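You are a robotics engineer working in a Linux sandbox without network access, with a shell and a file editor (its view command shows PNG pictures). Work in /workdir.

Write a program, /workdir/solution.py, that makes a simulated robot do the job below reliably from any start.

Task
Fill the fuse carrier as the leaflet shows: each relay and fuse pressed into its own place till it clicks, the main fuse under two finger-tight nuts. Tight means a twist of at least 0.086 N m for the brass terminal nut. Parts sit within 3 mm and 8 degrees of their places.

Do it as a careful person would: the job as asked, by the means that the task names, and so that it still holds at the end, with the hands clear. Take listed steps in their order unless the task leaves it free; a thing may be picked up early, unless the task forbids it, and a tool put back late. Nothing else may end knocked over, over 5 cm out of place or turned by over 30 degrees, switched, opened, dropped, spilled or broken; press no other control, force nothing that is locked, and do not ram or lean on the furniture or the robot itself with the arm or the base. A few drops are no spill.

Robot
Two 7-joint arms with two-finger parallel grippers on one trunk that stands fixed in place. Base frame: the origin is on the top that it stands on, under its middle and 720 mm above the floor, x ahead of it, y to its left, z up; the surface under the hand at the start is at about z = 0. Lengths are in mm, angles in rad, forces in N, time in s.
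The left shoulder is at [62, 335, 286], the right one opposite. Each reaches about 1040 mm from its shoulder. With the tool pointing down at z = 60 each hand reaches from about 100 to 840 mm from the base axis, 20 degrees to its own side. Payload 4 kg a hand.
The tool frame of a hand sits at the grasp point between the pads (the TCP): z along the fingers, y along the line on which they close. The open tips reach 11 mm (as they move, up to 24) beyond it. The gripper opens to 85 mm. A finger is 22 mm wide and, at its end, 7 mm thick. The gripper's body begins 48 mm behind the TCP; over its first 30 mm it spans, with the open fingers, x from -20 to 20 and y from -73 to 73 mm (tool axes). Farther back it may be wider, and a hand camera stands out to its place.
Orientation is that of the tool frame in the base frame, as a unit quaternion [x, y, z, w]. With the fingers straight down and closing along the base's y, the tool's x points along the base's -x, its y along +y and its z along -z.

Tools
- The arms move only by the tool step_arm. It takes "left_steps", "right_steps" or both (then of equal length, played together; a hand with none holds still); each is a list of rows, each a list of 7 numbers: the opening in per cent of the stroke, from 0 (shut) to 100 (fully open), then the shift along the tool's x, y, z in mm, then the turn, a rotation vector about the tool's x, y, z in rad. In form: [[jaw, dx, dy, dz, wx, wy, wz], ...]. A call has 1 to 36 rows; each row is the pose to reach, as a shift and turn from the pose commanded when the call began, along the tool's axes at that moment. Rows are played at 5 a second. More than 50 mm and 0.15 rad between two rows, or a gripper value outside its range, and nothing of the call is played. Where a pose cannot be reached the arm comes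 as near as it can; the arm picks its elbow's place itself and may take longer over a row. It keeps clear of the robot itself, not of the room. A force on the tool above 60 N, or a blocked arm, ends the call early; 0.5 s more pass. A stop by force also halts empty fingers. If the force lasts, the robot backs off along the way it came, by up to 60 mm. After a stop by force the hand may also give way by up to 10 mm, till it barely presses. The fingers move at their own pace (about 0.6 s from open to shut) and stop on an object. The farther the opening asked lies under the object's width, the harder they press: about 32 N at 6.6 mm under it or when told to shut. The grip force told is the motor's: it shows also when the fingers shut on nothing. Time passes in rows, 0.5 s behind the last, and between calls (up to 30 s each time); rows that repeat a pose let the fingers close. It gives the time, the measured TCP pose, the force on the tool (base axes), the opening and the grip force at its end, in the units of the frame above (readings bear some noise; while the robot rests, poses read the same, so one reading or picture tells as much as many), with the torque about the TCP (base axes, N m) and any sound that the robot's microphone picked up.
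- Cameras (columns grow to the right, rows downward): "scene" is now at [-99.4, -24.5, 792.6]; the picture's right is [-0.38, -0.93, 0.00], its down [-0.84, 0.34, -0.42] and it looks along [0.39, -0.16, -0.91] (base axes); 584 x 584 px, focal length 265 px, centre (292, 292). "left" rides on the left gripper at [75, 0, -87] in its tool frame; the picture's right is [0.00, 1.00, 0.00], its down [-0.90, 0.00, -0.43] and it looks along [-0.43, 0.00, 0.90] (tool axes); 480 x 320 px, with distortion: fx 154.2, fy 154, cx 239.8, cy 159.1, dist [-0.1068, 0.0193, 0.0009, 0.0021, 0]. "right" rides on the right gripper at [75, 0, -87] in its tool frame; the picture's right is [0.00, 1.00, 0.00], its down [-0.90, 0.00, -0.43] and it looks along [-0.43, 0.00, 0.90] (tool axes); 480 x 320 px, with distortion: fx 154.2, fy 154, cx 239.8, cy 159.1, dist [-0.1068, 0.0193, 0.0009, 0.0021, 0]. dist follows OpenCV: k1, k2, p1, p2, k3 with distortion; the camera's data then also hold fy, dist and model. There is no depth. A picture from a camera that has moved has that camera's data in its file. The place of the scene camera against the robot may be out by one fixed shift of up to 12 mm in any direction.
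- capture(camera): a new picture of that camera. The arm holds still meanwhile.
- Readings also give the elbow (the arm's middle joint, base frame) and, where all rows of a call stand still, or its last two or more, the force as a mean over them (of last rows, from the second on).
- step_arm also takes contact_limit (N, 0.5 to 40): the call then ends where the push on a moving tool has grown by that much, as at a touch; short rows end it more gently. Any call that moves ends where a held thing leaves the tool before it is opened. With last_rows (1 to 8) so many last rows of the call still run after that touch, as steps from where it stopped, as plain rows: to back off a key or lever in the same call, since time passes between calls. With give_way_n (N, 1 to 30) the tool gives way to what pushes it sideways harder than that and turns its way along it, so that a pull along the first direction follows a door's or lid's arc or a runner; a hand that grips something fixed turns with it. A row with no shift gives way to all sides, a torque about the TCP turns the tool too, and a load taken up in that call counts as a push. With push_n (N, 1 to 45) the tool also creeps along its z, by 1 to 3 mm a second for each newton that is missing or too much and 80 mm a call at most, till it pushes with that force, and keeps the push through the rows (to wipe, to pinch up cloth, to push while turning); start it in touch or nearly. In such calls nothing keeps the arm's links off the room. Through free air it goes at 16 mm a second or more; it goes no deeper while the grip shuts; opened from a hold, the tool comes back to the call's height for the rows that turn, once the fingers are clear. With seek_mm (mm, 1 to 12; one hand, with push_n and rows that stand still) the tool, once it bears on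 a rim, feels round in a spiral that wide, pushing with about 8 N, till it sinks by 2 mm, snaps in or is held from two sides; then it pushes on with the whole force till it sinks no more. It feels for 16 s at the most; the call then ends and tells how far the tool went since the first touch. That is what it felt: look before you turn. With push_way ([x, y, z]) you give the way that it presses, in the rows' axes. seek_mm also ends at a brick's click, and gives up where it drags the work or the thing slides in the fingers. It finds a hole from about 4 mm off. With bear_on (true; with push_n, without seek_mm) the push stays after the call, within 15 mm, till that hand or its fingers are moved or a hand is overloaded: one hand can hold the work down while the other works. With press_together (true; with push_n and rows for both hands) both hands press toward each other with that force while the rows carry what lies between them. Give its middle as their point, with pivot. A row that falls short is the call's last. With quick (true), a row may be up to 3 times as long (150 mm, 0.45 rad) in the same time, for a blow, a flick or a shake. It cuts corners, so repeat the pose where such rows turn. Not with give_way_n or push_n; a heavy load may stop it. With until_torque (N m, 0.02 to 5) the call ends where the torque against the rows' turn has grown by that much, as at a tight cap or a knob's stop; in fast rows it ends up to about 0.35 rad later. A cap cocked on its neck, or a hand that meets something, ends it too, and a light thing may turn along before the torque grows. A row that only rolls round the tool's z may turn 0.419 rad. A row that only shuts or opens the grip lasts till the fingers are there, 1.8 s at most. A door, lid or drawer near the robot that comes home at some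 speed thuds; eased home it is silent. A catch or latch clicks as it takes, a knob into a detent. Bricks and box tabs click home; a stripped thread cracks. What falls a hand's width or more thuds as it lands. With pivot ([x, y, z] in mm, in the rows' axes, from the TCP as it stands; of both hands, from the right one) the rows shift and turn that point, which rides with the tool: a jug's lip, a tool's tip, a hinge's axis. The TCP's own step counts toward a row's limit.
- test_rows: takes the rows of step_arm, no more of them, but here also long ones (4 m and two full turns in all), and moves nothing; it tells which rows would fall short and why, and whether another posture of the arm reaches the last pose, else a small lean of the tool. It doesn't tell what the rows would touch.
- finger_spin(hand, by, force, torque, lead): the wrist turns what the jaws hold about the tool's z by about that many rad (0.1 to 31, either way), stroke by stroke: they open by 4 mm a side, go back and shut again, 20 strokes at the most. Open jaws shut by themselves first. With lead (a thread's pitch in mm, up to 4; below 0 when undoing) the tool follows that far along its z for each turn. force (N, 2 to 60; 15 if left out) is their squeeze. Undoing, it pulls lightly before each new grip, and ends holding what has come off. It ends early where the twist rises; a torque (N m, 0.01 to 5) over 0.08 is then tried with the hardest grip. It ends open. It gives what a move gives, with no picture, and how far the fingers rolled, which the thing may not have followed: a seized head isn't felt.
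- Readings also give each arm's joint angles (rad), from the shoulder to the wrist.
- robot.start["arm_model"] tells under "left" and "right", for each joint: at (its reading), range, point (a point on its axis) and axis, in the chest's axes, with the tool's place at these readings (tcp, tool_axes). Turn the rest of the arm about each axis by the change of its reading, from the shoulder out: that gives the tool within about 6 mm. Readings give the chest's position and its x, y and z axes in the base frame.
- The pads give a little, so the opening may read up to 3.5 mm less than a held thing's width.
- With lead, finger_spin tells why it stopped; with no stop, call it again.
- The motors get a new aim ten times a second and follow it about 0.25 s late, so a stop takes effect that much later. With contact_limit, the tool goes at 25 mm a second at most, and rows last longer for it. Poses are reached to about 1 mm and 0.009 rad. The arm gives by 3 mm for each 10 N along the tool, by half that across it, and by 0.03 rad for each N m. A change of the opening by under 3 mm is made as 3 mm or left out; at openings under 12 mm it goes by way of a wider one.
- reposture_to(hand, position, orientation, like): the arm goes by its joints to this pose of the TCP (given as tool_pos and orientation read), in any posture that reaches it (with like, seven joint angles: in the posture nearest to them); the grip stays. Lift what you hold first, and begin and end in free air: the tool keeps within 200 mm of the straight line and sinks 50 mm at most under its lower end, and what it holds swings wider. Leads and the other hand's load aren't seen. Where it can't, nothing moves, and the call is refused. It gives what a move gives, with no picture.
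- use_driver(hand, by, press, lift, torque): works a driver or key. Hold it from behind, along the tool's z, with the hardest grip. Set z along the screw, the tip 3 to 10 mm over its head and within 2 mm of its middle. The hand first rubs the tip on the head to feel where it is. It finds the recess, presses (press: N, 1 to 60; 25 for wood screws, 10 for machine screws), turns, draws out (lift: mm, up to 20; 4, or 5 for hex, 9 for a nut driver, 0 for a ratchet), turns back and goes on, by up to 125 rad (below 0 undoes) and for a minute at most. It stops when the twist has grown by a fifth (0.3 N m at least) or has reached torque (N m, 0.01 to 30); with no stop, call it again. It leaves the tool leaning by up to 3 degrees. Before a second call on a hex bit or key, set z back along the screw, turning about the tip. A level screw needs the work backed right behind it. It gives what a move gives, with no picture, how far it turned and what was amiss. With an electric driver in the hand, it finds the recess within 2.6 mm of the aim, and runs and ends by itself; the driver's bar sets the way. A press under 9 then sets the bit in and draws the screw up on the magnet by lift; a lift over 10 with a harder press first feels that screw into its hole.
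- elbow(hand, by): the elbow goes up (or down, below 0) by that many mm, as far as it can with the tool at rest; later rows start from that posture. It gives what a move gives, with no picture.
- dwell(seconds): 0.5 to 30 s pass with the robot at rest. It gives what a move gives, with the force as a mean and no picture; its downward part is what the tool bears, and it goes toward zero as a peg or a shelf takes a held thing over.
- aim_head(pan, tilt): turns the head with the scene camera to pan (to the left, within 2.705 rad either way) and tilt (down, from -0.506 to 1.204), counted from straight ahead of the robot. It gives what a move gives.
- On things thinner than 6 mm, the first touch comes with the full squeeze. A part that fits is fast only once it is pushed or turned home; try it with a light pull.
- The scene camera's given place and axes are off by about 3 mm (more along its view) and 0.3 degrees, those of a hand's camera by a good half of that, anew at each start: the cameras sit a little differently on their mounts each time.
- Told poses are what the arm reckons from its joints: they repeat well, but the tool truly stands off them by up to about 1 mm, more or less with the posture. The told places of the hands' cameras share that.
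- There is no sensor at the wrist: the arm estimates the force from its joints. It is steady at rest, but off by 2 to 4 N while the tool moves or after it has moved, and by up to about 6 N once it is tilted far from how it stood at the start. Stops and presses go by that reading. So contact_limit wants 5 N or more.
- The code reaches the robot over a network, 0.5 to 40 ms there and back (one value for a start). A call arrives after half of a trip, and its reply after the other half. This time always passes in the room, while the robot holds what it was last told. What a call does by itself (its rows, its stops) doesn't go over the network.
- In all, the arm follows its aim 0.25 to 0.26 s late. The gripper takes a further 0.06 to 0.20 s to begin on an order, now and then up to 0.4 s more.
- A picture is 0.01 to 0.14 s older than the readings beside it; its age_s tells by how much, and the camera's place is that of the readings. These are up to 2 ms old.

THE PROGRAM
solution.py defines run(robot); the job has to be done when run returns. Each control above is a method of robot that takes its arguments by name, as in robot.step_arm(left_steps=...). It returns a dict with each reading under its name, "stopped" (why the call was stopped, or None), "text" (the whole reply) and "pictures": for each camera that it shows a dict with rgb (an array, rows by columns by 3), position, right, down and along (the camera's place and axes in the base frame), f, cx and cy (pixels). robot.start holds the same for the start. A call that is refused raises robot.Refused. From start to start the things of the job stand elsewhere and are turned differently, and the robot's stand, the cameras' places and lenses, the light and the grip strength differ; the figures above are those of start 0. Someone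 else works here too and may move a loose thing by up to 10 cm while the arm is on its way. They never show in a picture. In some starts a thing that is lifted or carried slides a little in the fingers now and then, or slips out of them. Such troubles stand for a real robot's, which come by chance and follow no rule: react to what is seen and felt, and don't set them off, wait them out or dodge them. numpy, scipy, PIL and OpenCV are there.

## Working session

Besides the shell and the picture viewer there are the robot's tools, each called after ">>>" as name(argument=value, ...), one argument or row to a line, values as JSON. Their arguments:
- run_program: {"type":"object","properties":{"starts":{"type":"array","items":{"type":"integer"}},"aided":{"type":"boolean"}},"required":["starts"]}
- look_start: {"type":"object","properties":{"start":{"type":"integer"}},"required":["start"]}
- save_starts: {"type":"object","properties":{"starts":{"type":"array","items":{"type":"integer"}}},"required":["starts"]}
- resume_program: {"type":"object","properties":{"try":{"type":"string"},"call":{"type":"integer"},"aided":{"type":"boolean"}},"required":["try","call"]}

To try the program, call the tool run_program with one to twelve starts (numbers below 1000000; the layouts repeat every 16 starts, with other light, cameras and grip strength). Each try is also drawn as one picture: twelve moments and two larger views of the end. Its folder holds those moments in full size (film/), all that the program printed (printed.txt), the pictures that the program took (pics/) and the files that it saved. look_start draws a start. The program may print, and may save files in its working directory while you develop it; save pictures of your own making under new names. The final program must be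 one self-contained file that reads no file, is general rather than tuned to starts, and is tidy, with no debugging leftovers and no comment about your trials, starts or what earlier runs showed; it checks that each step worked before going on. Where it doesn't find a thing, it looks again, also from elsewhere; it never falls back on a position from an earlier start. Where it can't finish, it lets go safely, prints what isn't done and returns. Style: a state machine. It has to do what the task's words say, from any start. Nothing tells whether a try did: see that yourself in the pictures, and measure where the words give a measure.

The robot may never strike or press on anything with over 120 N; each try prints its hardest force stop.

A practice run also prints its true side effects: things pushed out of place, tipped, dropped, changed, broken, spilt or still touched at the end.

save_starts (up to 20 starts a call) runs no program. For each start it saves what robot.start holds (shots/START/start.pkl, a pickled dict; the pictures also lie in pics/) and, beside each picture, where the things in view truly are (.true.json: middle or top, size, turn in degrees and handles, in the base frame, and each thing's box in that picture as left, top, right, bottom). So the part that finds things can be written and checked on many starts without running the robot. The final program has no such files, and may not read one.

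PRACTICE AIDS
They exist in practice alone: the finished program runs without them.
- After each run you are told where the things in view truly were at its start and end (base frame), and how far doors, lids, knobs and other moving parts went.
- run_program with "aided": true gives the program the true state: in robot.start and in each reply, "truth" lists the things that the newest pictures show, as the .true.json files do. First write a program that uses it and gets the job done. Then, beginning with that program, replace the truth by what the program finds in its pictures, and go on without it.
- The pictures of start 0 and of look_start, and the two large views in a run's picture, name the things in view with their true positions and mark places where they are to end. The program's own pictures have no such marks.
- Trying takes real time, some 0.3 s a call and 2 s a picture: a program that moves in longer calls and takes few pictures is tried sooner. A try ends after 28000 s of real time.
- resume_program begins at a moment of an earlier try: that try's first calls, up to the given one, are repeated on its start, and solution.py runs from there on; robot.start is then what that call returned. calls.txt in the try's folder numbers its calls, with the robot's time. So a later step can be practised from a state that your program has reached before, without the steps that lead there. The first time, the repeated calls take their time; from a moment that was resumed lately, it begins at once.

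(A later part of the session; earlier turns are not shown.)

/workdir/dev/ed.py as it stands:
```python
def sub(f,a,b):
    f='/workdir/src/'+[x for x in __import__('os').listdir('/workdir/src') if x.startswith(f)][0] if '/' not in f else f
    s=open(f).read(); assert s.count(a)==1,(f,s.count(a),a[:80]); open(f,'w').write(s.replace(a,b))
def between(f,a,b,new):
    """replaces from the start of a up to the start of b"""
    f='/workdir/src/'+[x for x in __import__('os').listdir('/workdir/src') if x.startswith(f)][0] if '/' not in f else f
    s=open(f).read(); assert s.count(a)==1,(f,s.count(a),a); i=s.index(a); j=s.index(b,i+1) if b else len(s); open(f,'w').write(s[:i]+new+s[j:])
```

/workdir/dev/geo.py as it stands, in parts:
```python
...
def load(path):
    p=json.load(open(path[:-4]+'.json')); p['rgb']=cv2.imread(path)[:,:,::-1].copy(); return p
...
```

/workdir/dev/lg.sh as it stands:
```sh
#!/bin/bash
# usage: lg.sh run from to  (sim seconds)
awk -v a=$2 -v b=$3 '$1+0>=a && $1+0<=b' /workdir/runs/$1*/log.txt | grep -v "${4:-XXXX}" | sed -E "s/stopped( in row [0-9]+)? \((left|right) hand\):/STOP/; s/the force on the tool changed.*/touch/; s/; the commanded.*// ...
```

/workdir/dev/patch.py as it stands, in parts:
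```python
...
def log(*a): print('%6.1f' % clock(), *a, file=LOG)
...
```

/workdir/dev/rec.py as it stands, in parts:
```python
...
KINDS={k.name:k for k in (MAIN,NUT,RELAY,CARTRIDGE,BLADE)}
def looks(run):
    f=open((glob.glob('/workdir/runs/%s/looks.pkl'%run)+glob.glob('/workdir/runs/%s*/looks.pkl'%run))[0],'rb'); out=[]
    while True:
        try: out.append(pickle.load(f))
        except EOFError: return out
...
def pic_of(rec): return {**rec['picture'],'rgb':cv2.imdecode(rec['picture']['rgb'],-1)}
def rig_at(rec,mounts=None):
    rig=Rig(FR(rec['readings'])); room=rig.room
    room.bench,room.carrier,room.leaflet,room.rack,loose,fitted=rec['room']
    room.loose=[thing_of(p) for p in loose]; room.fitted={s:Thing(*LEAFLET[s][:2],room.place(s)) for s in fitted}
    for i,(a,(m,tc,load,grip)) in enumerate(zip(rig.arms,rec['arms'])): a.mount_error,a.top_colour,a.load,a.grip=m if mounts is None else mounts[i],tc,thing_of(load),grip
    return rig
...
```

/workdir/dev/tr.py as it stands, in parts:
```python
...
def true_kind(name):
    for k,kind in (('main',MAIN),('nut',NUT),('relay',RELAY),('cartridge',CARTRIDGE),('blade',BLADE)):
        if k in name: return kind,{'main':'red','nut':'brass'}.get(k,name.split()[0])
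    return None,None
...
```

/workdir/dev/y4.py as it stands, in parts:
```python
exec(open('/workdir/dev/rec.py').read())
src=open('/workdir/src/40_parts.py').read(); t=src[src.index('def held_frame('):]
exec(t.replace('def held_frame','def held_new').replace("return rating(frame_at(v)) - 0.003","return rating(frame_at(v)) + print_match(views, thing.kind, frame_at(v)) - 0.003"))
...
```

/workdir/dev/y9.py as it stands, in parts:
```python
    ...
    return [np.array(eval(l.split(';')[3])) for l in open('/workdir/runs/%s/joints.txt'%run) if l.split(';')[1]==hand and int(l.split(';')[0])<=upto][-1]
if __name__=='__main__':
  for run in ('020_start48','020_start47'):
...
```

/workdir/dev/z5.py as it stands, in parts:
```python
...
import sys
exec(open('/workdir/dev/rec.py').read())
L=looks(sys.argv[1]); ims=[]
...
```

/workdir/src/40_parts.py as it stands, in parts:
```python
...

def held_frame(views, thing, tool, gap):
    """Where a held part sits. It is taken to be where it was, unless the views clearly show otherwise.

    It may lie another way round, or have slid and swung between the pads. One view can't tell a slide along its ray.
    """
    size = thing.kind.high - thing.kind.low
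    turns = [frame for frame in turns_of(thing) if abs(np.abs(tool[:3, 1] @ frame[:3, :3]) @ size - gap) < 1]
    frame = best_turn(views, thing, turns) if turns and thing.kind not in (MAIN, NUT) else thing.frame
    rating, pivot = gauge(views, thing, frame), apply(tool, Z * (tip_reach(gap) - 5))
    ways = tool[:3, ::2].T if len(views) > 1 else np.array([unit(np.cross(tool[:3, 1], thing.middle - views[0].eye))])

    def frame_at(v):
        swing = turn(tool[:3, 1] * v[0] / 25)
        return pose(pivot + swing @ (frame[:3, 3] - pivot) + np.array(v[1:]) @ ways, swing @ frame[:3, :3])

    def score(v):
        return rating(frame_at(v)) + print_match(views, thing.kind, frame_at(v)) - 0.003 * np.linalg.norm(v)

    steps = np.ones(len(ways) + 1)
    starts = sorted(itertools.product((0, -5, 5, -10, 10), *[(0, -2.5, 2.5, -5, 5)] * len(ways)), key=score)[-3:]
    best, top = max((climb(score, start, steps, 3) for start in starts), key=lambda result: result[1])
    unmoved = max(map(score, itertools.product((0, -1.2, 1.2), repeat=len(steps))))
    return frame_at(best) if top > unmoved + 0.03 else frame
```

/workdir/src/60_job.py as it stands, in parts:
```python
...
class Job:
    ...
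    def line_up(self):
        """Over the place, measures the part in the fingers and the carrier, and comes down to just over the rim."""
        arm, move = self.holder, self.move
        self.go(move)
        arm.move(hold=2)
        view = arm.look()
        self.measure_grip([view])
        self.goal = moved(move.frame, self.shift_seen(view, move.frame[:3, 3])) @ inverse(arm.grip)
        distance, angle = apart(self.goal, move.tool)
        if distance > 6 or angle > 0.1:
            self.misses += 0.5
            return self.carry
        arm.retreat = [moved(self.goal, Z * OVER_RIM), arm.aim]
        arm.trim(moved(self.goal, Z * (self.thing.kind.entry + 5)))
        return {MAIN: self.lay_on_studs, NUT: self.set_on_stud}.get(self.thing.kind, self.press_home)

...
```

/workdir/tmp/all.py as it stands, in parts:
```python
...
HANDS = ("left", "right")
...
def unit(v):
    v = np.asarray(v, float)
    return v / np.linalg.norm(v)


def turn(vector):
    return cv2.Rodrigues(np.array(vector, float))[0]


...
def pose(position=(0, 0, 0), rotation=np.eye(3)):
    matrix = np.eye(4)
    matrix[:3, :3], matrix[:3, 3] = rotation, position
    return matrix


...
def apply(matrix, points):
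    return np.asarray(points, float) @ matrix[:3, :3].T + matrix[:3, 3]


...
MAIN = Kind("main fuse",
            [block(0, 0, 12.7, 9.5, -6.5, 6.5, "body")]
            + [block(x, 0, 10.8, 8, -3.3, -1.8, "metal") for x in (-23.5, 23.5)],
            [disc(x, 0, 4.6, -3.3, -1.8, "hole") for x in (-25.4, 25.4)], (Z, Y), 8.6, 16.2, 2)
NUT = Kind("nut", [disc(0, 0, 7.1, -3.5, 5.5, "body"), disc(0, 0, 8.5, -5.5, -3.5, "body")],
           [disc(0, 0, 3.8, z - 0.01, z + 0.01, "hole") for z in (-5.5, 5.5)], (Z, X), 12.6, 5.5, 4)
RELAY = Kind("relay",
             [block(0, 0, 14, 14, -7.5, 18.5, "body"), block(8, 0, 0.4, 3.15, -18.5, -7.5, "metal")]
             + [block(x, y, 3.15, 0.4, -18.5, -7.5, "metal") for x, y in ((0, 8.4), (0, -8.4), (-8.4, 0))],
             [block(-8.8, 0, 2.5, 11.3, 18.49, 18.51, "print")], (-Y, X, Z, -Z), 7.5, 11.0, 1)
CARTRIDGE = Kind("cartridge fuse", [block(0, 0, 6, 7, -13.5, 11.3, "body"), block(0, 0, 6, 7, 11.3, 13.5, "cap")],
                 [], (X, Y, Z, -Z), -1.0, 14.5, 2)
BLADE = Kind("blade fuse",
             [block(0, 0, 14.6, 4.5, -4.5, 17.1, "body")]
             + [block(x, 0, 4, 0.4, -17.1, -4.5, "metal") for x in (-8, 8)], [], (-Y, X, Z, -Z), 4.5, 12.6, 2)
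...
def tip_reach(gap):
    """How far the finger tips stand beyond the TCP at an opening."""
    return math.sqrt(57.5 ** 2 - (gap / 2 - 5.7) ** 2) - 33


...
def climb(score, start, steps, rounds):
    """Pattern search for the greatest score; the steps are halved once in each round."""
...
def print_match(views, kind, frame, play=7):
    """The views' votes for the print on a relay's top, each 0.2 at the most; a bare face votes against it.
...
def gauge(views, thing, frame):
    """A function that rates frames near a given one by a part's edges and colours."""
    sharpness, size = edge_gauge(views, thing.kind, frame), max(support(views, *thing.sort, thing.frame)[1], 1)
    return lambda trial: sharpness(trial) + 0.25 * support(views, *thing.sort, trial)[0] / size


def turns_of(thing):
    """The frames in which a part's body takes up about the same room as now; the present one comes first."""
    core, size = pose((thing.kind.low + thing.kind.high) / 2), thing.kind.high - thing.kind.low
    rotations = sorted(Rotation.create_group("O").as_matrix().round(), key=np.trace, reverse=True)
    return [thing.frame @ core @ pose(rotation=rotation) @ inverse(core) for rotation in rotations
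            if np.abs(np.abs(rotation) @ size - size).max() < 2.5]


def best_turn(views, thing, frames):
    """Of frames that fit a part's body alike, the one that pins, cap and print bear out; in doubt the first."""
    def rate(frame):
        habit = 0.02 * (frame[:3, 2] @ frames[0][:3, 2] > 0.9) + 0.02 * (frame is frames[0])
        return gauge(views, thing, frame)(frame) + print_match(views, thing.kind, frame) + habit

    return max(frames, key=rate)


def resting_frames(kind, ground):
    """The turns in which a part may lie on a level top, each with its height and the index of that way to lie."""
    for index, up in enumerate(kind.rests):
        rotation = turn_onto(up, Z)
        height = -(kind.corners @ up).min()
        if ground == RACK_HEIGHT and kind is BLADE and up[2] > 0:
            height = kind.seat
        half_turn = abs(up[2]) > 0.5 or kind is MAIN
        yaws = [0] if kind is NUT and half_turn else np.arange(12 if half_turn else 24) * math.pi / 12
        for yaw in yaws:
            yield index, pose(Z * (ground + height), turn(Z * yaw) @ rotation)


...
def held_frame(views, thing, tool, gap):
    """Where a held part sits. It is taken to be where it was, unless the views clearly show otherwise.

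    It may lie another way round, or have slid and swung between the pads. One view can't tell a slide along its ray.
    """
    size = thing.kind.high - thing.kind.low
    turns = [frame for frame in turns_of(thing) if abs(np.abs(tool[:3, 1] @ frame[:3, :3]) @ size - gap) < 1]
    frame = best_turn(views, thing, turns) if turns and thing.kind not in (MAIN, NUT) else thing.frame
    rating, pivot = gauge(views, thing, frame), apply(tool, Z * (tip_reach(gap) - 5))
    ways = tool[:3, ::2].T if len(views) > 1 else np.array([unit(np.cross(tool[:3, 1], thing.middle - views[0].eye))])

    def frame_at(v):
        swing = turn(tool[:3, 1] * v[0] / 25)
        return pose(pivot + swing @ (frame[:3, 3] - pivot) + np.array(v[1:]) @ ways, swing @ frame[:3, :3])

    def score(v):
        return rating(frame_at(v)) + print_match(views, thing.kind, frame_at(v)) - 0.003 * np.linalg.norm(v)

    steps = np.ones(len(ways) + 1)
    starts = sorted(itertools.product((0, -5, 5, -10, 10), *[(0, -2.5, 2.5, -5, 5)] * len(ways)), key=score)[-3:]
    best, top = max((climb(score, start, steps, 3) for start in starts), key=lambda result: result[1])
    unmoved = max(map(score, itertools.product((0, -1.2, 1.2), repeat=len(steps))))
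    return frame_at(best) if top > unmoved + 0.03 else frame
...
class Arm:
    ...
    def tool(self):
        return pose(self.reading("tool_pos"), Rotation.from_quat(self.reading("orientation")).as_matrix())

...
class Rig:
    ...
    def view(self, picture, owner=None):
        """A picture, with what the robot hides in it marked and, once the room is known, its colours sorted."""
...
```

```bash
cd /workdir && cat dev/tr.py; ls dev; W=200 dev/lg.sh 020_start48 825 850 | cut -c1-200; W=200 dev/lg.sh 020_start120 680 790 | grep "grip moved\|STATE [hlpd]\|TROUBLE\|snap\|examine" | cut -c1-200
```

```text
# truth helpers (development only)
def true_things(r):
    t=r.get('truth') if isinstance(r,dict) else None
    if t is None: return []
    return t['things'] if isinstance(t,dict) else t
def true_kind(name):
    for k,kind in (('main',MAIN),('nut',NUT),('relay',RELAY),('cartridge',CARTRIDGE),('blade',BLADE)):
        if k in name: return kind,{'main':'red','nut':'brass'}.get(k,name.split()[0])
    return None,None
def true_frame(t):
    kind,col=true_kind(t['name']); yaw=t['yaw']; c=t['centre']
    def lie(d,up):
        z=-np.array([np.cos(np.radians(d)),np.sin(np.radians(d)),0])
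        if up=='-y': y=-Z; x=np.cross(y,z)
        else: x=Z; y=np.cross(z,x)
        return pose(c,np.array([x,y,z]).T)
    if t['tilt']<45 or kind in(MAIN,NUT): return pose(c,turn(Z*np.radians(yaw+90)))
    if kind is RELAY: return lie(yaw,'-y')
    if kind is BLADE: return lie(yaw+180,'-y')
    return lie(yaw+90,'x')
Q.pkl
ba.py
base.py
build.py
carriers.pkl
dbg.py
e1.py
e2.py
e3.py
ed.py
exp.py
fake.py
geo.py
job1.py
kin0.py
lay.py
ld.py
lg.sh
m2.py
m3.py
m4.py
many.sh
meas1.py
mkset.py
patch.py
rec.py
seat.py
sh.py
sum.py
t1.py
t10.py
t11.py
t12.py
t13.py
t2.py
t3.py
t4.py
t5.py
t6.py
t7.py
t8.py
t9.py
tr.py
v1.py
v10.py
v11.py
v12.py
v13.py
v14.py
v15.py
v16.py
v17.py
v18.py
v19.py
v2.py
v3.py
v4.py
v5.py
v6.py
v7.py
v8.py
v9.py
w1.py
w10.py
w2.py
w3.py
w4.py
w5.py
w6.py
w7.py
w8.py
w9.py
x.py
y1.py
y10.py
y11.py
y2.py
y3.py
y4.py
y5.py
y6.py
y7.py
y8.py
y9.py
z1.py
z2.py
z3.py
z4.py
z5.py
z6.py
 827.1 #452 R l 0 [521. -292.5 202.9] gap 28.1 F [1.1 -3.2 1.1] j7 0.85 span 0.43 off 0.03 dt 2.6
 830.4 #453 R l 0 [311.8 -233.5 156.3] gap 28.1 F [1.5 -0.2 0.1] j7 1.64 span 0.80 off 0.01 dt 3.3
 831.5 #454 s l 3 [312.1 -233.5 156. ] gap 28.1 F [1.4 -0.1 0. ] j7 1.64
 831.5 #455 look 55 left
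 831.5 grip moved [0. 0. 0.] turned [0. 0. 0.] blue relay m0.97 at [312.1 -233.6 135.2] z[0.0, 0.01, 1.0] | err [-0.9 -0.6 4.2] yaw -90.0 tilt 1 x[1.0, -0.0, -0.0]
 831.5 carrier [20] [273.1 -173.4 42.5] yaw -0.15 mount [0. 0. 0.] [0. 0. 0.] []
 833.1 #456 s l 4 [312.7 -232.3 86.4] gap 28.1 F [-0.8 1.3 1. ] j7 1.60
 833.1 STATE press_home step 6 left cpu 40
 835.0 #457 s l 11 cl6 [312.7 -233.2 80.8] gap 28.1 F [-0.7 -0.1 0.6] j7 1.60 STOP touch
 689.3 grip moved [0. 0. 0.] turned [-180. 0. 0.] grey relay m0.97 at [280.6 233.8 120.7] z[0.35, 0.57, 0.74] | err [-0.4 -0.2 1.7] yaw -38.0 tilt 41 x[0.51, 0.55, -0.66]
 697.7 grip moved [-0. -0. -0.1] turned [0. -0.1 90. ] grey relay m0.97 at [280.8 234. 120.4] z[0.35, 0.57, 0.74] | err [0.8 1. 1.4] yaw -38.0 tilt 42 x[0.78, -0.61, 0.1]
 697.7 STATE line_up step 4 left cpu 39
 722.1 grip moved [0. -0. 0.] turned [0.1 0. -90. ] grey relay m0.97 at [311.9 57. 134.1] z[0.0, 0.0, 1.0] | err [-1.1 -0. 2.1] yaw 0.0 tilt 0 x[0.01, 1.0, -0.0]
 722.1 STATE line_up step 4 left cpu 40
 734.3 grip moved [0. 0. 0.] turned [-0.1 -0. 90. ] grey relay m0.97 at [312.4 57.5 134.5] z[0.0, -0.0, 1.0] | err [-0.6 -0.5 2.5] yaw -90.0 tilt 0 x[0.0, -1.0, -0.0]
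 734.3 STATE line_up step 4 left cpu 40
 739.4 grip moved [1.5 0. 0.9] turned [-4.8 4.9 -89.9] grey relay m0.97 at [310.4 57.7 133.6] z[0.11, 0.0, 0.99] | err [-2.6 -0.3 1.6] yaw 0.0 tilt 0 x[-0.0, 1.0, -0.0]
 739.4 STATE line_up step 4 left cpu 40
 745.4 grip moved [0. -0. 0.] turned [9.8 -0. 89.5] grey relay m0.97 at [312.2 57.5 134.4] z[-0.0, -0.0, 1.0] | err [-0.8 1.5 1.4] yaw -90.0 tilt 6 x[-0.0, -1.0, -0.0]
 745.4 STATE park step 4 left cpu 40
 761.1 examine grey relay [140.3 -0.3 20.6] -> grey relay m0.59 at [137.6 -2.4 18.5] z[0.0, 0.0, 1.0] | err [-0.4 0.6 -0.5] yaw -135.0 tilt 0
 761.1 STATE pick step 4 cpu 41
 781.9 STATE line_up step 4 right cpu 42
 788.0 grip moved [-0. -0. 0.] turned [-0. -0. -0.] grey relay m0.59 at [312.3 57.2 135. ] z[0.0, -0.0, 1.0] | err [-0.7 -0.8 0. ] yaw -90.0 tilt 1 x[1.0, -0.01, -0.0]
 789.6 STATE press_home step 4 right cpu 42
```

```bash
cd /workdir && cat > dev/mkheld.py <<'EOF'
# collects the grip measurements of aided runs
import sys
exec(open('/workdir/dev/rec.py').read())
out=[]
for f in sorted(sum([glob.glob('/workdir/runs/%s*/looks.pkl'%r) for r in sys.argv[1:]],[])):
    run=f.split('/')[3]; L=looks(run); i=0
    while i<len(L):
        r=L[i]; k=2 if r['state']=='hand_over' else 1 if r['state']=='line_up' else 0
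        if k and r['truth']:
            h=[a for a in r['arms'] if a[2]]
            if h:
                T=[t for x in L[i:i+k] for t in x['truth'] if true_kind(t['name'])==(KINDS[h[0][2][0]],h[0][2][1])]
                T=[t for t in T if np.linalg.norm(np.array(t['centre'])-h[0][2][2][:3,3])<15]
                if T: out.append((run,[{**x,'truth':None} for x in L[i:i+k]],T[0]))
        i+=k or 1
pickle.dump(out,open('/workdir/tmp/held.pkl','wb')); print(len(out))
EOF
python3 dev/mkheld.py 018 019 020; cat > dev/z7.py <<'EOF'
import sys
exec(open('/workdir/dev/rec.py').read())
def mismatch(kind,f,t):
    tilt=np.degrees(np.arccos(np.clip(f[2,2],-1,1))); head=np.degrees(np.arctan2(-f[1,1],-f[0,1])); m=360/kind.symmetry
    return abs(tilt-t['tilt'])+abs((head-t['yaw']+m/2)%m-m/2)*np.hypot(*f[:2,1])
def held(recs):
    rig=rig_at(recs[0]); arm=[a for a in rig.arms if a.load][0]; views=[rig.view(pic_of(r),rig.arms[HANDS.index(r['hand'])]) for r in recs]
    return rig,arm,arm.load,views
if __name__=='__main__':
  rows=[]
  for run,recs,t in pickle.load(open('/workdir/tmp/held.pkl','rb')):
    if true_kind(t['name'])[0] not in (RELAY,CARTRIDGE): continue
    rig,arm,thing,views=held(recs); size=thing.kind.high-thing.kind.low
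    turns=[f for f in turns_of(thing) if abs(np.abs(arm.tool[:3,1]@f[:3,:3])@size-arm.gap)<1]
    if not turns: continue
    rows.append((run,recs[0]['n'],len(views),thing.name,np.array([(mismatch(thing.kind,f,t),gauge(views,thing,f)(f),print_match(views,thing.kind,f),f[:3,2]@turns[0][:3,2]) for f in turns])))
  pickle.dump(rows,open('/workdir/tmp/turns.pkl','wb'))
EOF
time python3 dev/z7.py; cat > dev/z8.py <<'EOF'
import pickle,numpy as np
np.set_printoptions(precision=3,suppress=True,linewidth=200)
for run,n,k,name,A in sorted(pickle.load(open('/workdir/tmp/turns.pkl','rb')),key=lambda r:(r[2],r[3].split()[1])):
    true=A[:,0]<max(A[:,0].min()+8,0); s=A[:,1]+A[:,2]; b=np.where(true,s,-9).argmax(); w=np.where(~true,s,-9).argmax()
    if not true[0] or s[w]>s[b]-0.01: print(run[:3],run[9:],n,k,name,'prior','ok ' if true[0] else 'BAD','mis %.0f'%A[:,0].min(),'true',A[b,1:3],'false',A[w,1:],'prior',A[0,1:3],'margin %.3f'%(s[b]-s[w]))
EOF
python3 dev/z8.py
```

```text
1094
020 39 54 1 pink cartridge fuse prior ok  mis 0 true [0.751 0.   ] false [ 0.755  0.    -1.   ] prior [0.751 0.   ] margin -0.004
020 39 68 1 yellow cartridge fuse prior ok  mis 0 true [0.696 0.   ] false [ 0.711  0.    -1.   ] prior [0.696 0.   ] margin -0.015
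020 41 92 1 green cartridge fuse prior ok  mis 0 true [0.597 0.   ] false [ 0.599  0.    -1.   ] prior [0.597 0.   ] margin -0.002
020 48 62 1 pink cartridge fuse prior ok  mis 0 true [0.664 0.   ] false [ 0.726  0.    -1.   ] prior [0.664 0.   ] margin -0.062
020 48 71 1 pink cartridge fuse prior ok  mis 1 true [0.69 0.  ] false [ 0.722  0.    -1.   ] prior [0.69 0.  ] margin -0.032
020 50 75 1 yellow cartridge fuse prior ok  mis 0 true [0.641 0.   ] false [ 0.739  0.    -1.   ] prior [0.641 0.   ] margin -0.098
020 50 84 1 yellow cartridge fuse prior ok  mis 0 true [0.674 0.   ] false [ 0.734  0.    -1.   ] prior [0.674 0.   ] margin -0.059
020 50 93 1 yellow cartridge fuse prior ok  mis 1 true [0.687 0.   ] false [ 0.74  0.   -1.  ] prior [0.687 0.   ] margin -0.053
020 50 102 1 yellow cartridge fuse prior ok  mis 1 true [0.705 0.   ] false [ 0.707  0.    -1.   ] prior [0.705 0.   ] margin -0.002
018 25 37 1 black relay prior BAD mis 21 true [ 0.425 -0.08 ] false [ 0.405  0.    -1.   ] prior [ 0.417 -0.12 ] margin -0.060
020 120 50 1 grey relay prior BAD mis 1 true [0.498 0.151] false [0.436 0.04  1.   ] prior [0.436 0.04 ] margin 0.172
020 120 51 1 grey relay prior ok  mis 0 true [ 0.376 -0.12 ] false [0.327 0.023 1.   ] prior [ 0.376 -0.12 ] margin -0.093
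020 120 52 1 grey relay prior BAD mis 0 true [0.483 0.078] false [0.422 0.028 1.   ] prior [0.422 0.028] margin 0.110
020 120 53 1 grey relay prior ok  mis 6 true [ 0.353 -0.12 ] false [0.304 0.019 1.   ] prior [ 0.353 -0.12 ] margin -0.089
020 47 42 1 grey relay prior BAD mis 0 true [0.375 0.2  ] false [0.398 0.03  1.   ] prior [0.398 0.03 ] margin 0.146
018 25 200 2 pink cartridge fuse prior ok  mis 1 true [0.541 0.   ] false [0.606 0.    1.   ] prior [0.541 0.   ] margin -0.065
018 31 58 2 pink cartridge fuse prior ok  mis 1 true [0.692 0.   ] false [ 0.685  0.    -1.   ] prior [0.692 0.   ] margin 0.008
018 31 84 2 yellow cartridge fuse prior ok  mis 1 true [0.693 0.   ] false [ 0.687  0.    -1.   ] prior [0.693 0.   ] margin 0.006
018 40 55 2 pink cartridge fuse prior ok  mis 1 true [0.647 0.   ] false [ 0.637  0.    -1.   ] prior [0.647 0.   ] margin 0.009
020 120 80 2 green cartridge fuse prior BAD mis 1 true [0.691 0.   ] false [0.589 0.    1.   ] prior [0.589 0.   ] margin 0.102
020 120 92 2 green cartridge fuse prior ok  mis 1 true [0.738 0.   ] false [0.738 0.    1.   ] prior [0.738 0.   ] margin 0.000
020 120 94 2 green cartridge fuse prior ok  mis 1 true [0.693 0.   ] false [0.693 0.    1.   ] prior [0.693 0.   ] margin 0.000
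020 39 50 2 pink cartridge fuse prior ok  mis 0 true [0.615 0.   ] false [ 0.617  0.    -1.   ] prior [0.615 0.   ] margin -0.002
020 41 81 2 pink cartridge fuse prior ok  mis 1 true [0.644 0.   ] false [0.698 0.    1.   ] prior [0.644 0.   ] margin -0.054
020 48 63 2 pink cartridge fuse prior ok  mis 1 true [0.545 0.   ] false [0.545 0.    1.   ] prior [0.545 0.   ] margin 0.000
020 48 67 2 pink cartridge fuse prior ok  mis 2 true [0.665 0.   ] false [0.665 0.    1.   ] prior [0.665 0.   ] margin 0.000
020 48 76 2 green cartridge fuse prior ok  mis 0 true [0.657 0.   ] false [ 0.675  0.    -1.   ] prior [0.657 0.   ] margin -0.018
020 50 64 2 green cartridge fuse prior ok  mis 0 true [0.651 0.   ] false [0.669 0.    1.   ] prior [0.651 0.   ] margin -0.018
020 50 76 2 yellow cartridge fuse prior BAD mis 0 true [0.655 0.   ] false [0.626 0.    1.   ] prior [0.626 0.   ] margin 0.028
020 50 78 2 yellow cartridge fuse prior BAD mis 0 true [0.769 0.   ] false [0.396 0.    1.   ] prior [0.396 0.   ] margin 0.373
020 50 85 2 yellow cartridge fuse prior ok  mis 1 true [0.574 0.   ] false [0.574 0.    1.   ] prior [0.574 0.   ] margin 0.000
020 50 94 2 yellow cartridge fuse prior ok  mis 1 true [0.567 0.   ] false [0.567 0.    1.   ] prior [0.567 0.   ] margin 0.000
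020 50 98 2 yellow cartridge fuse prior ok  mis 1 true [0.68 0.  ] false [0.68 0.   1.  ] prior [0.68 0.  ] margin 0.000
020 50 100 2 yellow cartridge fuse prior ok  mis 1 true [0.593 0.   ] false [0.593 0.    1.   ] prior [0.593 0.   ] margin 0.000
020 52 68 2 pink cartridge fuse prior ok  mis 2 true [0.674 0.   ] false [ 0.667  0.    -1.   ] prior [0.674 0.   ] margin 0.007
020 53 68 2 pink cartridge fuse prior ok  mis 1 true [0.68 0.  ] false [ 0.67  0.   -1.  ] prior [0.68 0.  ] margin 0.010
020 53 73 2 pink cartridge fuse prior ok  mis 0 true [0.625 0.   ] false [ 0.63  0.   -1.  ] prior [0.625 0.   ] margin -0.005
018 25 38 2 black relay prior ok  mis 2 true [0.381 0.   ] false [0.375 0.    1.   ] prior [0.381 0.   ] margin 0.006
018 27 38 2 black relay prior BAD mis 2 true [0.577 0.   ] false [ 0.551  0.    -1.   ] prior [ 0.566 -0.206] margin 0.025
018 30 48 2 black relay prior BAD mis 0 true [0.549 0.2  ] false [0.479 0.005 1.   ] prior [ 0.462 -0.12 ] margin 0.264
018 36 37 2 black relay prior BAD mis 3 true [ 0.323 -0.103] false [ 0.297  0.    -0.   ] prior [ 0.266 -0.12 ] margin -0.077
018 36 39 2 black relay prior BAD mis 3 true [0.333 0.152] false [ 0.323 -0.019 -1.   ] prior [0.254 0.   ] margin 0.181
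018 38 176 2 black relay prior BAD mis 0 true [0.528 0.2  ] false [ 0.497 -0.013 -1.   ] prior [ 0.471 -0.12 ] margin 0.245
018 40 32 2 grey relay prior BAD mis 1 true [0.495 0.   ] false [ 0.463  0.01  -0.   ] prior [ 0.464 -0.24 ] margin 0.023
020 120 34 2 grey relay prior ok  mis 1 true [ 0.531 -0.105] false [ 0.46  -0.026 -1.   ] prior [ 0.531 -0.105] margin -0.008
020 120 46 2 grey relay prior BAD mis 1 true [0.565 0.393] false [ 0.481  0.    -1.   ] prior [ 0.525 -0.125] margin 0.477
020 120 48 2 grey relay prior ok  mis 0 true [ 0.37 -0.12] false [0.334 0.014 1.   ] prior [ 0.37 -0.12] margin -0.099
020 43 38 2 black relay prior BAD mis 0 true [0.408 0.2  ] false [0.358 0.011 1.   ] prior [0.358 0.011] margin 0.239
020 47 40 2 grey relay prior ok  mis 0 true [ 0.423 -0.058] false [0.402 0.011 1.   ] prior [ 0.423 -0.058] margin -0.047
020 50 28 2 grey relay prior ok  mis 1 true [ 0.325 -0.054] false [ 0.3  0.  -1. ] prior [ 0.325 -0.054] margin -0.029
020 53 46 2 black relay prior BAD mis 1 true [0.439 0.2  ] false [0.382 0.011 1.   ] prior [ 0.374 -0.12 ] margin 0.246
020 53 58 2 blue relay prior BAD mis 1 true [0.55 0.2 ] false [0.493 0.018 1.   ] prior [0.488 0.015] margin 0.239
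real	1m6.228s
user	1m5.688s
sys	0m1.088s
```

```bash
cd /workdir && cat > tmp/e.py <<'EOF'
exec(open('dev/ed.py').read())
between('40','def best_turn(','def resting_frames','''def best_turn(views, thing, frames):
    """Of frames that fit a part's body alike, the one that pins, cap and print bear out; in doubt the first.

    A face counts as bare only if it shows no print in any turn.
    """
    votes = np.array([print_match(views, thing.kind, frame) for frame in frames])
    ups = np.array([frame[:3, 2] for frame in frames])
    alike = ups @ ups.T > 0.9
    rates = np.maximum(votes, np.minimum(np.where(alike, votes, -1).max(axis=1), 0)) + 0.02 * alike[0]
    rates[0] += 0.02
    return frames[np.argmax(rates + [gauge(views, thing, frame)(frame) for frame in frames])]


''')
sub('40','''    frame = best_turn(views, thing, turns) if turns and thing.kind not in (MAIN, NUT) else thing.frame
''','''    telling = (RELAY, CARTRIDGE, BLADE) if len(views) > 1 else (RELAY,)
    frame = best_turn(views, thing, turns) if turns and thing.kind in telling else thing.frame
''')
EOF
python3 tmp/e.py; cat > dev/z9.py <<'EOF'
import sys
exec(open('/workdir/dev/z7.py').read().split("if __name__")[0])
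rows=[]
for run,recs,t in pickle.load(open('/workdir/tmp/held.pkl','rb')):
    if len(recs)>1: continue
    rig,arm,thing,views=held(recs); tool,gap=arm.tool,arm.gap; frame=thing.frame
    rating, pivot = gauge(views, thing, frame), apply(tool, Z * (tip_reach(gap) - 5))
    way=unit(np.cross(tool[:3, 1], thing.middle - views[0].eye))
    def frame_at(v):
        swing = turn(tool[:3, 1] * v[0] / 25)
        return pose(pivot + swing @ (frame[:3, 3] - pivot) + v[1]*tool[:3,0]+v[2]*tool[:3,2], swing @ frame[:3, :3])
    g=np.arange(-7,7.1,1.0)
    S=np.array([[rating(frame_at((0,a,b)))+print_match(views,thing.kind,frame_at((0,a,b))) for b in g] for a in g])
    rows.append((run,recs[0]['n'],thing.name,(np.array(t['centre'])-thing.middle)@tool[:3,:3],np.degrees(np.arccos(np.clip(frame[2,2],-1,1))),t['tilt'],way@tool[:3,:3],S))
pickle.dump(rows,open('/workdir/tmp/slides.pkl','wb'))
for run,n,name,e,t0,t1,way,S in rows:
    i,j=np.unravel_index(S.argmax(),S.shape); gain=S.max()-S[6:9,6:9].max()
    if np.hypot(e[0],e[2])>2.6 or abs(t0-t1)>3 or gain>0.03: print(run[:3],run[9:],n,name,'true',e,'tilt %.0f/%d'%(t0,t1),'best',(i-7,j-7)[0],j-7,'gain %.3f'%gain,'across: true %.1f best %.1f'%(e@way,(i-7)*way[0]+(j-7)*way[2]))
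print(len(rows))
EOF
time python3 dev/z9.py
```

```text
018 19 23 black relay true [-0.   0.2  2.4] tilt 0/0 best -2 6 gain 0.089 across: true 1.3 best 1.8
018 19 30 grey relay true [1.2 0.2 1. ] tilt 0/0 best -2 5 gain 0.081 across: true 1.6 best 1.2
018 19 39 black relay true [-0.3 -0.2  1.5] tilt 0/1 best -4 3 gain 0.035 across: true 0.6 best -1.6
018 25 14 brass nut true [ 2.1 -0.9 -1.8] tilt 0/1 best 3 -3 gain 0.008 across: true 0.7 best 0.8
018 25 36 black relay true [0.7 0.4 6.2] tilt 0/1 best -1 7 gain 0.122 across: true 4.1 best 3.2
018 25 37 black relay true [-4.7 -0.2  3.3] tilt 0/21 best -6 7 gain 0.047 across: true -2.2 best -1.3
018 25 264 blue blade fuse true [ 0.5 -0.1  1.6] tilt 0/0 best -4 7 gain 0.039 across: true 1.3 best 0.4
018 26 109 red blade fuse true [1.7 0.2 1.5] tilt 0/2 best -1 7 gain 0.085 across: true 2.2 best 3.0
018 26 132 blue blade fuse true [0.4 0.3 0.4] tilt 0/0 best -4 7 gain 0.031 across: true 0.6 best 0.5
018 27 35 grey relay true [-0.8  0.4 -0. ] tilt 0/0 best -4 4 gain 0.051 across: true -0.7 best -1.0
018 27 45 black relay true [0.2 0.  1. ] tilt 0/18 best 2 -3 gain 0.017 across: true 0.8 best -0.2
018 27 69 green cartridge fuse true [-0.  -0.7  0.3] tilt 0/0 best -5 7 gain 0.035 across: true 0.2 best -0.4
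018 27 76 yellow cartridge fuse true [0.5 0.2 0.3] tilt 0/0 best 3 -7 gain 0.039 across: true 0.6 best -1.3
018 28 32 brass nut true [ 1.1 -0.5 -0.4] tilt 0/2 best 2 -7 gain 0.031 across: true 0.7 best -2.1
018 28 47 grey relay true [ 0.4 -0.8  0.2] tilt 0/0 best -4 6 gain 0.072 across: true 0.4 best 0.1
018 28 72 pink cartridge fuse true [-0.3 -0.3  1.8] tilt 0/0 best -5 7 gain 0.052 across: true 0.7 best -0.5
018 28 139 red blade fuse true [-0.9 -0.2 -0.1] tilt 0/0 best -4 6 gain 0.038 across: true -0.8 best -0.2
018 28 162 blue blade fuse true [-0.6 -0.1  5. ] tilt 0/1 best -3 7 gain 0.051 across: true 2.1 best 1.2
018 29 33 grey relay true [ 0.6  0.6 -0.3] tilt 0/0 best -6 6 gain 0.041 across: true 0.3 best -1.5
018 29 66 pink cartridge fuse true [ 0.6 -0.1 -0.3] tilt 0/0 best 2 -7 gain 0.031 across: true 0.4 best -2.1
018 29 117 yellow blade fuse true [1.6 0.2 1.1] tilt 0/4 best 0 4 gain 0.034 across: true 1.9 best 2.1
018 30 43 grey relay true [ 0.2  0.2 -0.5] tilt 0/0 best -3 3 gain 0.058 across: true -0.2 best -0.8
018 30 52 black relay true [ 0.1 -0.4  5.5] tilt 0/1 best -3 7 gain 0.101 across: true 3.1 best 1.4
018 30 59 blue relay true [ 1.8 -0.1  2.8] tilt 0/2 best -1 6 gain 0.157 across: true 3.1 best 2.6
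018 30 128 blue blade fuse true [-0.5 -0.4  1.8] tilt 0/0 best -4 6 gain 0.046 across: true 0.5 best -0.2
018 31 33 grey relay true [ 0.3 -0.8 -1. ] tilt 0/0 best -4 4 gain 0.070 across: true -0.3 best -1.0
018 31 60 pink cartridge fuse true [-0.8  0.2 -0.3] tilt 0/0 best -6 7 gain 0.050 across: true -0.8 best -1.2
018 31 146 blue blade fuse true [-0.3  0.6  1.1] tilt 0/0 best -5 7 gain 0.035 across: true 0.4 best -0.6
018 33 30 grey relay true [-0.1 -0.7  0.5] tilt 0/0 best -4 6 gain 0.099 across: true 0.2 best 0.1
018 33 60 green cartridge fuse true [0.2 0.7 0.1] tilt 0/0 best -5 7 gain 0.037 across: true 0.2 best -0.5
018 33 117 blue blade fuse true [-0.3 -0.2  1.1] tilt 0/0 best -4 6 gain 0.035 across: true 0.4 best -0.3
018 33 126 green blade fuse true [-0.9  0.2  0.3] tilt 0/0 best -5 6 gain 0.039 across: true -0.6 best -1.2
018 36 19 brass nut true [ 2.6  0.  -0.6] tilt 0/1 best 2 0 gain 0.012 across: true 1.8 best 1.7
018 36 54 grey relay true [-0.2  0.5  1.2] tilt 0/0 best -3 5 gain 0.081 across: true 0.5 best 0.4
018 36 84 green cartridge fuse true [ 0.  -0.3 -0.1] tilt 0/0 best -4 7 gain 0.039 across: true -0.1 best 0.5
018 36 111 yellow blade fuse true [-1.4  1.4 -0.4] tilt 0/1 best -6 7 gain 0.038 across: true -1.4 best -1.4
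018 36 118 red blade fuse true [ 0.5 -0.8 -0.1] tilt 0/1 best -4 6 gain 0.031 across: true 0.4 best -0.1
018 36 274 green blade fuse true [-1.   1.3  1.2] tilt 0/0 best -5 7 gain 0.063 across: true -0.2 best -0.2
018 38 173 grey relay true [-0.3 -0.4  0.4] tilt 0/0 best -4 6 gain 0.082 across: true -0.0 best 0.1
018 38 189 blue relay true [1.8 0.6 2.2] tilt 0/1 best 0 4 gain 0.126 across: true 2.7 best 2.3
018 38 255 red blade fuse true [1.3 0.2 3.7] tilt 0/6 best 1 1 gain 0.000 across: true 3.0 best 1.4
018 38 280 blue blade fuse true [-0.   0.1  1.6] tilt 0/1 best -5 7 gain 0.050 across: true 0.8 best -0.5
018 40 59 pink cartridge fuse true [-0.5  0.  -0.2] tilt 0/0 best 2 -7 gain 0.034 across: true -0.5 best -2.0
018 40 98 red blade fuse true [ 0.1  0.8 -0.3] tilt 0/1 best -4 5 gain 0.035 across: true -0.1 best -0.8
020 120 27 black relay true [-0.8  0.1 -1. ] tilt 0/1 best -3 0 gain 0.128 across: true -1.2 best -2.5
020 120 50 grey relay true [-1.2  0.1  2.1] tilt 0/0 best -4 6 gain 0.104 across: true 0.2 best 0.1
020 120 51 grey relay true [0.5 0.6 2.5] tilt 0/0 best -3 5 gain 0.043 across: true 1.8 best 0.4
020 120 52 grey relay true [-1.1  0.3  2.5] tilt 0/0 best -4 7 gain 0.095 across: true 0.6 best 0.7
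020 120 53 grey relay true [-1.3  0.8  1.6] tilt 0/6 best -3 5 gain 0.028 across: true -0.2 best 0.3
020 120 70 blue relay true [-1.3  0.3  3.8] tilt 0/1 best -4 5 gain 0.066 across: true 1.1 best -0.5
020 120 77 pink cartridge fuse true [-0.6 -0.6  0.3] tilt 0/0 best 2 -7 gain 0.031 across: true -0.3 best -2.1
020 120 96 green cartridge fuse true [-1.8 -0.3  0.5] tilt 0/2 best -6 7 gain 0.056 across: true -1.3 best -1.2
020 120 97 green cartridge fuse true [ 0.  -0.6  1.2] tilt 0/5 best 2 -4 gain 0.001 across: true 0.7 best -0.5
020 120 104 yellow cartridge fuse true [-0.4  0.1 -0. ] tilt 0/0 best 3 -7 gain 0.037 across: true -0.4 best -1.2
020 120 136 orange blade fuse true [1.7 0.1 1.2] tilt 0/4 best -2 7 gain 0.054 across: true 2.1 best 2.0
020 120 171 green blade fuse true [1.5 0.  3.4] tilt 0/0 best -1 6 gain 0.096 across: true 3.1 best 2.4
020 120 172 green blade fuse true [ 0.4 -0.4  1.6] tilt 0/6 best 0 0 gain 0.000 across: true 1.2 best 0.0
020 39 33 grey relay true [ 0.3 -0.3 -0.7] tilt 0/0 best -5 5 gain 0.079 across: true -0.2 best -1.2
020 39 119 green blade fuse true [-1.1 -0.1 -0.4] tilt 0/0 best -5 3 gain 0.067 across: true -1.2 best -2.6
020 41 45 grey relay true [-0.5 -0.3  1. ] tilt 0/0 best -4 5 gain 0.051 across: true 0.2 best -0.4
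020 41 54 black relay true [ 0.2 -0.6  1.2] tilt 0/0 best -2 4 gain 0.043 across: true 0.8 best 0.6
020 41 156 blue blade fuse true [4.3 0.2 2. ] tilt 0/3 best 0 6 gain 0.144 across: true 4.7 best 3.2
020 43 35 grey relay true [-1.9 -0.6 -0.7] tilt 0/0 best -4 3 gain 0.064 across: true -1.9 best -1.7
020 43 63 green cartridge fuse true [ 1.1 -0.5 -0.7] tilt 0/0 best -3 6 gain 0.033 across: true 0.6 best 0.7
020 43 153 yellow blade fuse true [-0.7 -1.  -0.3] tilt 0/1 best 3 -7 gain 0.041 across: true -0.8 best -1.0
020 44 37 grey relay true [0.3 0.7 0.4] tilt 0/0 best -5 6 gain 0.124 across: true 0.5 best -0.7
020 44 64 pink cartridge fuse true [-1.8  0.5  1.3] tilt 0/1 best -6 7 gain 0.043 across: true -0.7 best -1.2
020 44 121 yellow blade fuse true [0.2 0.2 5.6] tilt 0/0 best -1 4 gain 0.014 across: true 3.1 best 1.3
020 44 128 blue blade fuse true [ 0.2 -0.2  0.6] tilt 0/1 best -6 7 gain 0.037 across: true 0.5 best -1.3
020 44 135 green blade fuse true [-0.4 -0.2  1.6] tilt 0/0 best -5 7 gain 0.041 across: true 0.6 best -0.5
020 47 42 grey relay true [-0.3 -0.6 -0.8] tilt 0/0 best -5 6 gain 0.044 across: true -0.7 best -0.8
020 47 43 grey relay true [ 0.1 -0.5 -0.4] tilt 0/0 best -3 3 gain 0.036 across: true -0.2 best -0.8
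020 47 64 pink cartridge fuse true [-0.3  0.4 -0.1] tilt 0/1 best 3 -7 gain 0.052 across: true -0.3 best -1.3
020 47 71 green cartridge fuse true [-0.2 -0.2 -0.9] tilt 0/1 best -5 7 gain 0.031 across: true -0.6 best -0.5
020 48 41 grey relay true [-1.1  0.3 -0.5] tilt 0/0 best -5 3 gain 0.082 across: true -1.2 best -2.5
020 48 55 blue relay true [-0.9  0.7  4.2] tilt 0/1 best -3 7 gain 0.039 across: true 1.6 best 1.4
020 48 78 green cartridge fuse true [-1.  -0.1 -1.1] tilt 0/1 best -7 7 gain 0.072 across: true -1.4 best -2.2
020 48 85 yellow cartridge fuse true [1.7 1.2 2.1] tilt 0/2 best 4 -7 gain 0.027 across: true 2.6 best -0.3
020 48 133 blue blade fuse true [-0.3  0.1 -0. ] tilt 0/0 best -6 6 gain 0.038 across: true -0.3 best -2.0
020 49 24 black relay true [-2.4  0.2 -0.3] tilt 0/8 best -4 4 gain 0.001 across: true -2.2 best -1.1
020 49 25 black relay true [-2.6 -0.4 -0.5] tilt 0/7 best -3 2 gain 0.016 across: true -2.5 best -1.4
020 49 28 black relay true [ 0.5  0.2 -0.2] tilt 0/0 best -2 3 gain 0.034 across: true 0.3 best 0.1
020 49 37 grey relay true [ 0.3 -0.4 -1.1] tilt 0/0 best -4 4 gain 0.071 across: true -0.4 best -1.0
020 49 45 black relay true [-2.5 -0.1 -0.8] tilt 0/8 best -1 1 gain 0.000 across: true -2.5 best -0.3
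020 49 46 black relay true [-2.1 -0.5 -1.8] tilt 0/8 best 2 -3 gain 0.003 across: true -2.8 best 0.0
020 50 30 grey relay true [ 0.2  0.5 -0.3] tilt 0/1 best -4 4 gain 0.040 across: true 0.0 best -1.0
020 52 51 grey relay true [-0.4  0.2 -0.4] tilt 0/0 best -4 4 gain 0.100 across: true -0.5 best -1.0
020 52 81 green cartridge fuse true [ 0.4 -0.8  0.1] tilt 0/0 best -3 6 gain 0.033 across: true 0.4 best 0.7
020 52 120 orange blade fuse true [ 1.4 -0.6  1.7] tilt 0/1 best 0 4 gain 0.078 across: true 2.0 best 2.2
020 52 121 orange blade fuse true [-2.8 -0.5 -0.2] tilt 0/7 best -5 5 gain 0.045 across: true -2.5 best -1.7
020 52 140 blue blade fuse true [0.  0.2 0.4] tilt 0/1 best -4 5 gain 0.034 across: true 0.3 best -0.5
020 53 12 red main fuse true [-0.2 -0.  -0.5] tilt 0/7 best -4 5 gain 0.024 across: true -0.4 best -0.5
020 53 42 grey relay true [-0.6  0.7  1.5] tilt 0/0 best -4 5 gain 0.098 across: true 0.3 best -0.5
020 53 114 red blade fuse true [1.2 0.1 1.5] tilt 0/4 best -3 5 gain 0.006 across: true 1.8 best 0.2
020 53 121 orange blade fuse true [-3.  -0.2  2.9] tilt 0/6 best -2 1 gain 0.003 across: true -0.9 best -1.1
020 53 139 blue blade fuse true [-1.5  0.5 -0.6] tilt 0/1 best -6 5 gain 0.055 across: true -1.6 best -2.4
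020 53 140 blue blade fuse true [ 1.6  0.2 -0.6] tilt 0/9 best 1 -2 gain 0.004 across: true 1.0 best -0.3
020 53 149 blue blade fuse true [ 1.1 -0.5  5.1] tilt 0/1 best 0 7 gain 0.221 across: true 3.7 best 3.8
020 53 156 green blade fuse true [0.4 0.  3.1] tilt 0/0 best -3 7 gain 0.034 across: true 1.9 best 1.2
020 54 152 grey relay true [ 0.1  0.1 -0.9] tilt 0/0 best -4 2 gain 0.072 across: true -0.4 best -2.2
020 54 159 black relay true [1.2 0.2 2.5] tilt 0/2 best -1 5 gain 0.059 across: true 2.4 best 2.0
020 54 256 yellow blade fuse true [1.6 0.  0.6] tilt 0/3 best 1 2 gain 0.030 across: true 1.6 best 1.9
412
real	1m26.649s
user	1m25.777s
sys	0m0.800s
```

```bash
cd /workdir && cat > tmp/e.py <<'EOF'
exec(open('dev/ed.py').read())
between('40','def held_frame(',None,'''def held_frame(views, thing, tool, gap):
    """Where a held part sits. It is taken to be where it was, unless the views clearly show otherwise.

    It may lie another way round, or have slid and swung between the pads. One view only tells a relay's turn.
    """
    size = thing.kind.high - thing.kind.low
    turns = [frame for frame in turns_of(thing) if abs(np.abs(tool[:3, 1] @ frame[:3, :3]) @ size - gap) < 1]
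    telling = (RELAY, CARTRIDGE, BLADE) if len(views) > 1 else (RELAY,)
    frame = best_turn(views, thing, turns) if turns and thing.kind in telling else thing.frame
    if len(views) == 1:
        return frame
    rating, pivot = gauge(views, thing, frame), apply(tool, Z * (tip_reach(gap) - 5))

    def frame_at(v):
        swing = turn(tool[:3, 1] * v[0] / 25)
        return pose(pivot + swing @ (frame[:3, 3] - pivot) + tool[:3, ::2] @ v[1:], swing @ frame[:3, :3])

    def score(v):
        return rating(frame_at(v)) + print_match(views, thing.kind, frame_at(v)) - 0.003 * np.linalg.norm(v)

    starts = sorted(itertools.product((0, -5, 5, -10, 10), *[(0, -2.5, 2.5, -5, 5)] * 2), key=score)[-3:]
    best, top = max((climb(score, start, np.ones(3), 3) for start in starts), key=lambda result: result[1])
    unmoved = max(map(score, itertools.product((0, -1.2, 1.2), repeat=3)))
    return frame_at(best) if top > unmoved + 0.03 else frame


''') if False else None
s=open('src/40_parts.py').read(); i=s.index('def held_frame(')
s=s[:i]+'''def held_frame(views, thing, tool, gap):
    """Where a held part sits. It is taken to be where it was, unless the views clearly show otherwise.

    It may lie another way round, or have slid and swung between the pads. One view only tells a relay's turn.
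    """
    size = thing.kind.high - thing.kind.low
    turns = [frame for frame in turns_of(thing) if abs(np.abs(tool[:3, 1] @ frame[:3, :3]) @ size - gap) < 1]
    telling = (RELAY, CARTRIDGE, BLADE) if len(views) > 1 else (RELAY,)
    frame = best_turn(views, thing, turns) if turns and thing.kind in telling else thing.frame
    if len(views) == 1:
        return frame
    rating, pivot = gauge(views, thing, frame), apply(tool, Z * (tip_reach(gap) - 5))

    def frame_at(v):
        swing = turn(tool[:3, 1] * v[0] / 25)
        return pose(pivot + swing @ (frame[:3, 3] - pivot) + tool[:3, ::2] @ v[1:], swing @ frame[:3, :3])

    def score(v):
        return rating(frame_at(v)) + print_match(views, thing.kind, frame_at(v)) - 0.003 * np.linalg.norm(v)

    starts = sorted(itertools.product((0, -5, 5, -10, 10), *[(0, -2.5, 2.5, -5, 5)] * 2), key=score)[-3:]
    best, top = max((climb(score, start, np.ones(3), 3) for start in starts), key=lambda result: result[1])
    unmoved = max(map(score, itertools.product((0, -1.2, 1.2), repeat=3)))
    return frame_at(best) if top > unmoved + 0.03 else frame


'''
open('src/40_parts.py','w').write(s)
sub('60','self.thing.kind.entry + 5','self.thing.kind.entry + 8')
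EOF
python3 tmp/e.py; W=230 dev/lg.sh 020_start48 835 870 | cut -c1-230 | head; cat > dev/z10.py <<'EOF'
# all presses: travel and force
import glob,re,sys,numpy as np
for f in sorted(glob.glob('/workdir/runs/%s*/log.txt'%sys.argv[1])):
    T=open(f).read().split('\n')
    for i,l in enumerate(T):
        if 'STATE press_home' in l:
            rows=[]
            for x in T[i+1:]:
                if 'STATE' in x: break
                rows.append(x)
            P=[np.array(re.findall(r'\[([-\d. ]+)\] gap',x)[0].split(),float) for x in [T[i-1]]+rows if '] gap' in x]
            k=[j for j,x in enumerate(rows) if 'snap' in x]
            if not k: continue
            j=k[0]; dt=float(rows[j].split()[0])-float((rows[j-1] if j else l).split()[0]); d=P[j+1]-P[0]
            F=re.findall(r'F \[([-\d. ]+)\]',rows[j])[0]
            kind='seek' if 'seek' in rows[j] else 'push' if 'push_n' in rows[j] else 'lower'
            print(f.split('/')[3][9:],l.split()[0],'step',l.split()[4],kind,'n',j,'dt %.1f'%dt,'dxy %.1f'%np.hypot(*d[:2]),'dz %.1f'%d[2],'F',F)
EOF
python3 dev/z10.py 020 > tmp/press.txt; awk '{print $5,$7}' tmp/press.txt | sort | uniq -c; awk '$11>2.4 || $9>8' tmp/press.txt
```

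```text
 835.0 #457 s l 11 cl6 [312.7 -233.2 80.8] gap 28.1 F [-0.7 -0.1 0.6] j7 1.60 STOP touch
 852.1 #458 s l 10 push_n: 32.0, seek_mm: 4 [312. -231.8 78.1] gap 28.1 F [3.7 -11.4 6.5] j7 1.58 went: [-0.6, 1.3, -2.2]
 854.6 #459 s l 10 push_n: 32.0 [312.2 -232.2 74.3] gap 28.1 F [-1. -3.7 30.8] j7 1.58 heard: snap
 856.3 #460 s l 3 [312.2 -232.3 74.3] gap 34.0 F [-0.8 0.3 0.8] j7 1.59
 857.2 #461 s l 2 [312.1 -230.1 73.9] gap 34.6 F [2.3 -9.9 5.3] j7 1.61
 858.7 #462 s l 5 [311.9 -229.2 150.6] gap 34.0 F [0.1 0.3 0.3] j7 1.65
 858.7 STATE done blue relay for (40, -59) step 6 cpu 40
 858.7 STATE next_step step 6 cpu 40
 858.7 STATE find pink cartridge fuse for (45, 119) step 7 cpu 40
 858.7 STATE inspect step 7 cpu 40
    107 push 1
      8 push 2
     46 seek 1
120 1896.3 step 15 push n 1 dt 2.5 dxy 2.7 dz -21.3 F -5.2  4.  31.5
39 1156.3 step 11 push n 1 dt 2.5 dxy 3.4 dz -20.3 F -2.1  4.3 31.5
39 1312.3 step 13 push n 1 dt 2.5 dxy 2.9 dz -19.6 F -1.7  7.4 30.8
39 1494.5 step 15 push n 1 dt 2.5 dxy 3.8 dz -19.9 F -1.5  6.  30.3
39 1559.4 step 16 push n 1 dt 2.5 dxy 3.5 dz -22.8 F -3.1  6.1 30.9
48 1208.5 step 11 push n 1 dt 2.5 dxy 2.9 dz -21.8 F -0.9  4.6 31.1
48 1311.6 step 12 push n 1 dt 2.5 dxy 3.7 dz -20.6 F -2.9  3.9 31.6
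48 1478.9 step 14 push n 1 dt 2.5 dxy 2.8 dz -20.9 F -3.2  6.2 31.3
49 1260.3 step 11 push n 1 dt 2.5 dxy 2.8 dz -19.7 F -1.1 -7.2 30.5
50 1848.4 step 16 push n 1 dt 2.5 dxy 2.9 dz -19.9 F -1.3  4.6 31.1
52 1346.8 step 11 push n 1 dt 2.5 dxy 3.4 dz -21.4 F -4.8  8.5 32.1
52 1489.3 step 13 push n 1 dt 2.5 dxy 4.2 dz -22.5 F -3.6 10.6 30.7
52 1588.5 step 14 push n 1 dt 2.5 dxy 2.9 dz -19.7 F -3.5  8.9 30.9
52 1694.5 step 15 push n 1 dt 2.6 dxy 3.4 dz -19.6 F -3.2 10.2 30.9
53 1551.6 step 13 push n 1 dt 2.5 dxy 5.1 dz -20.6 F -1.7  5.  30.1
53 1658.0 step 14 push n 1 dt 2.5 dxy 3.5 dz -20.2 F -1.5  8.  30.9
53 1870.9 step 15 seek n 1 dt 4.8 dxy 3.1 dz -24.4 F  1.9 -0.7  3.8
54 2229.3 step 14 push n 1 dt 2.5 dxy 3.5 dz -21.9 F -5.1  4.  31.7
```

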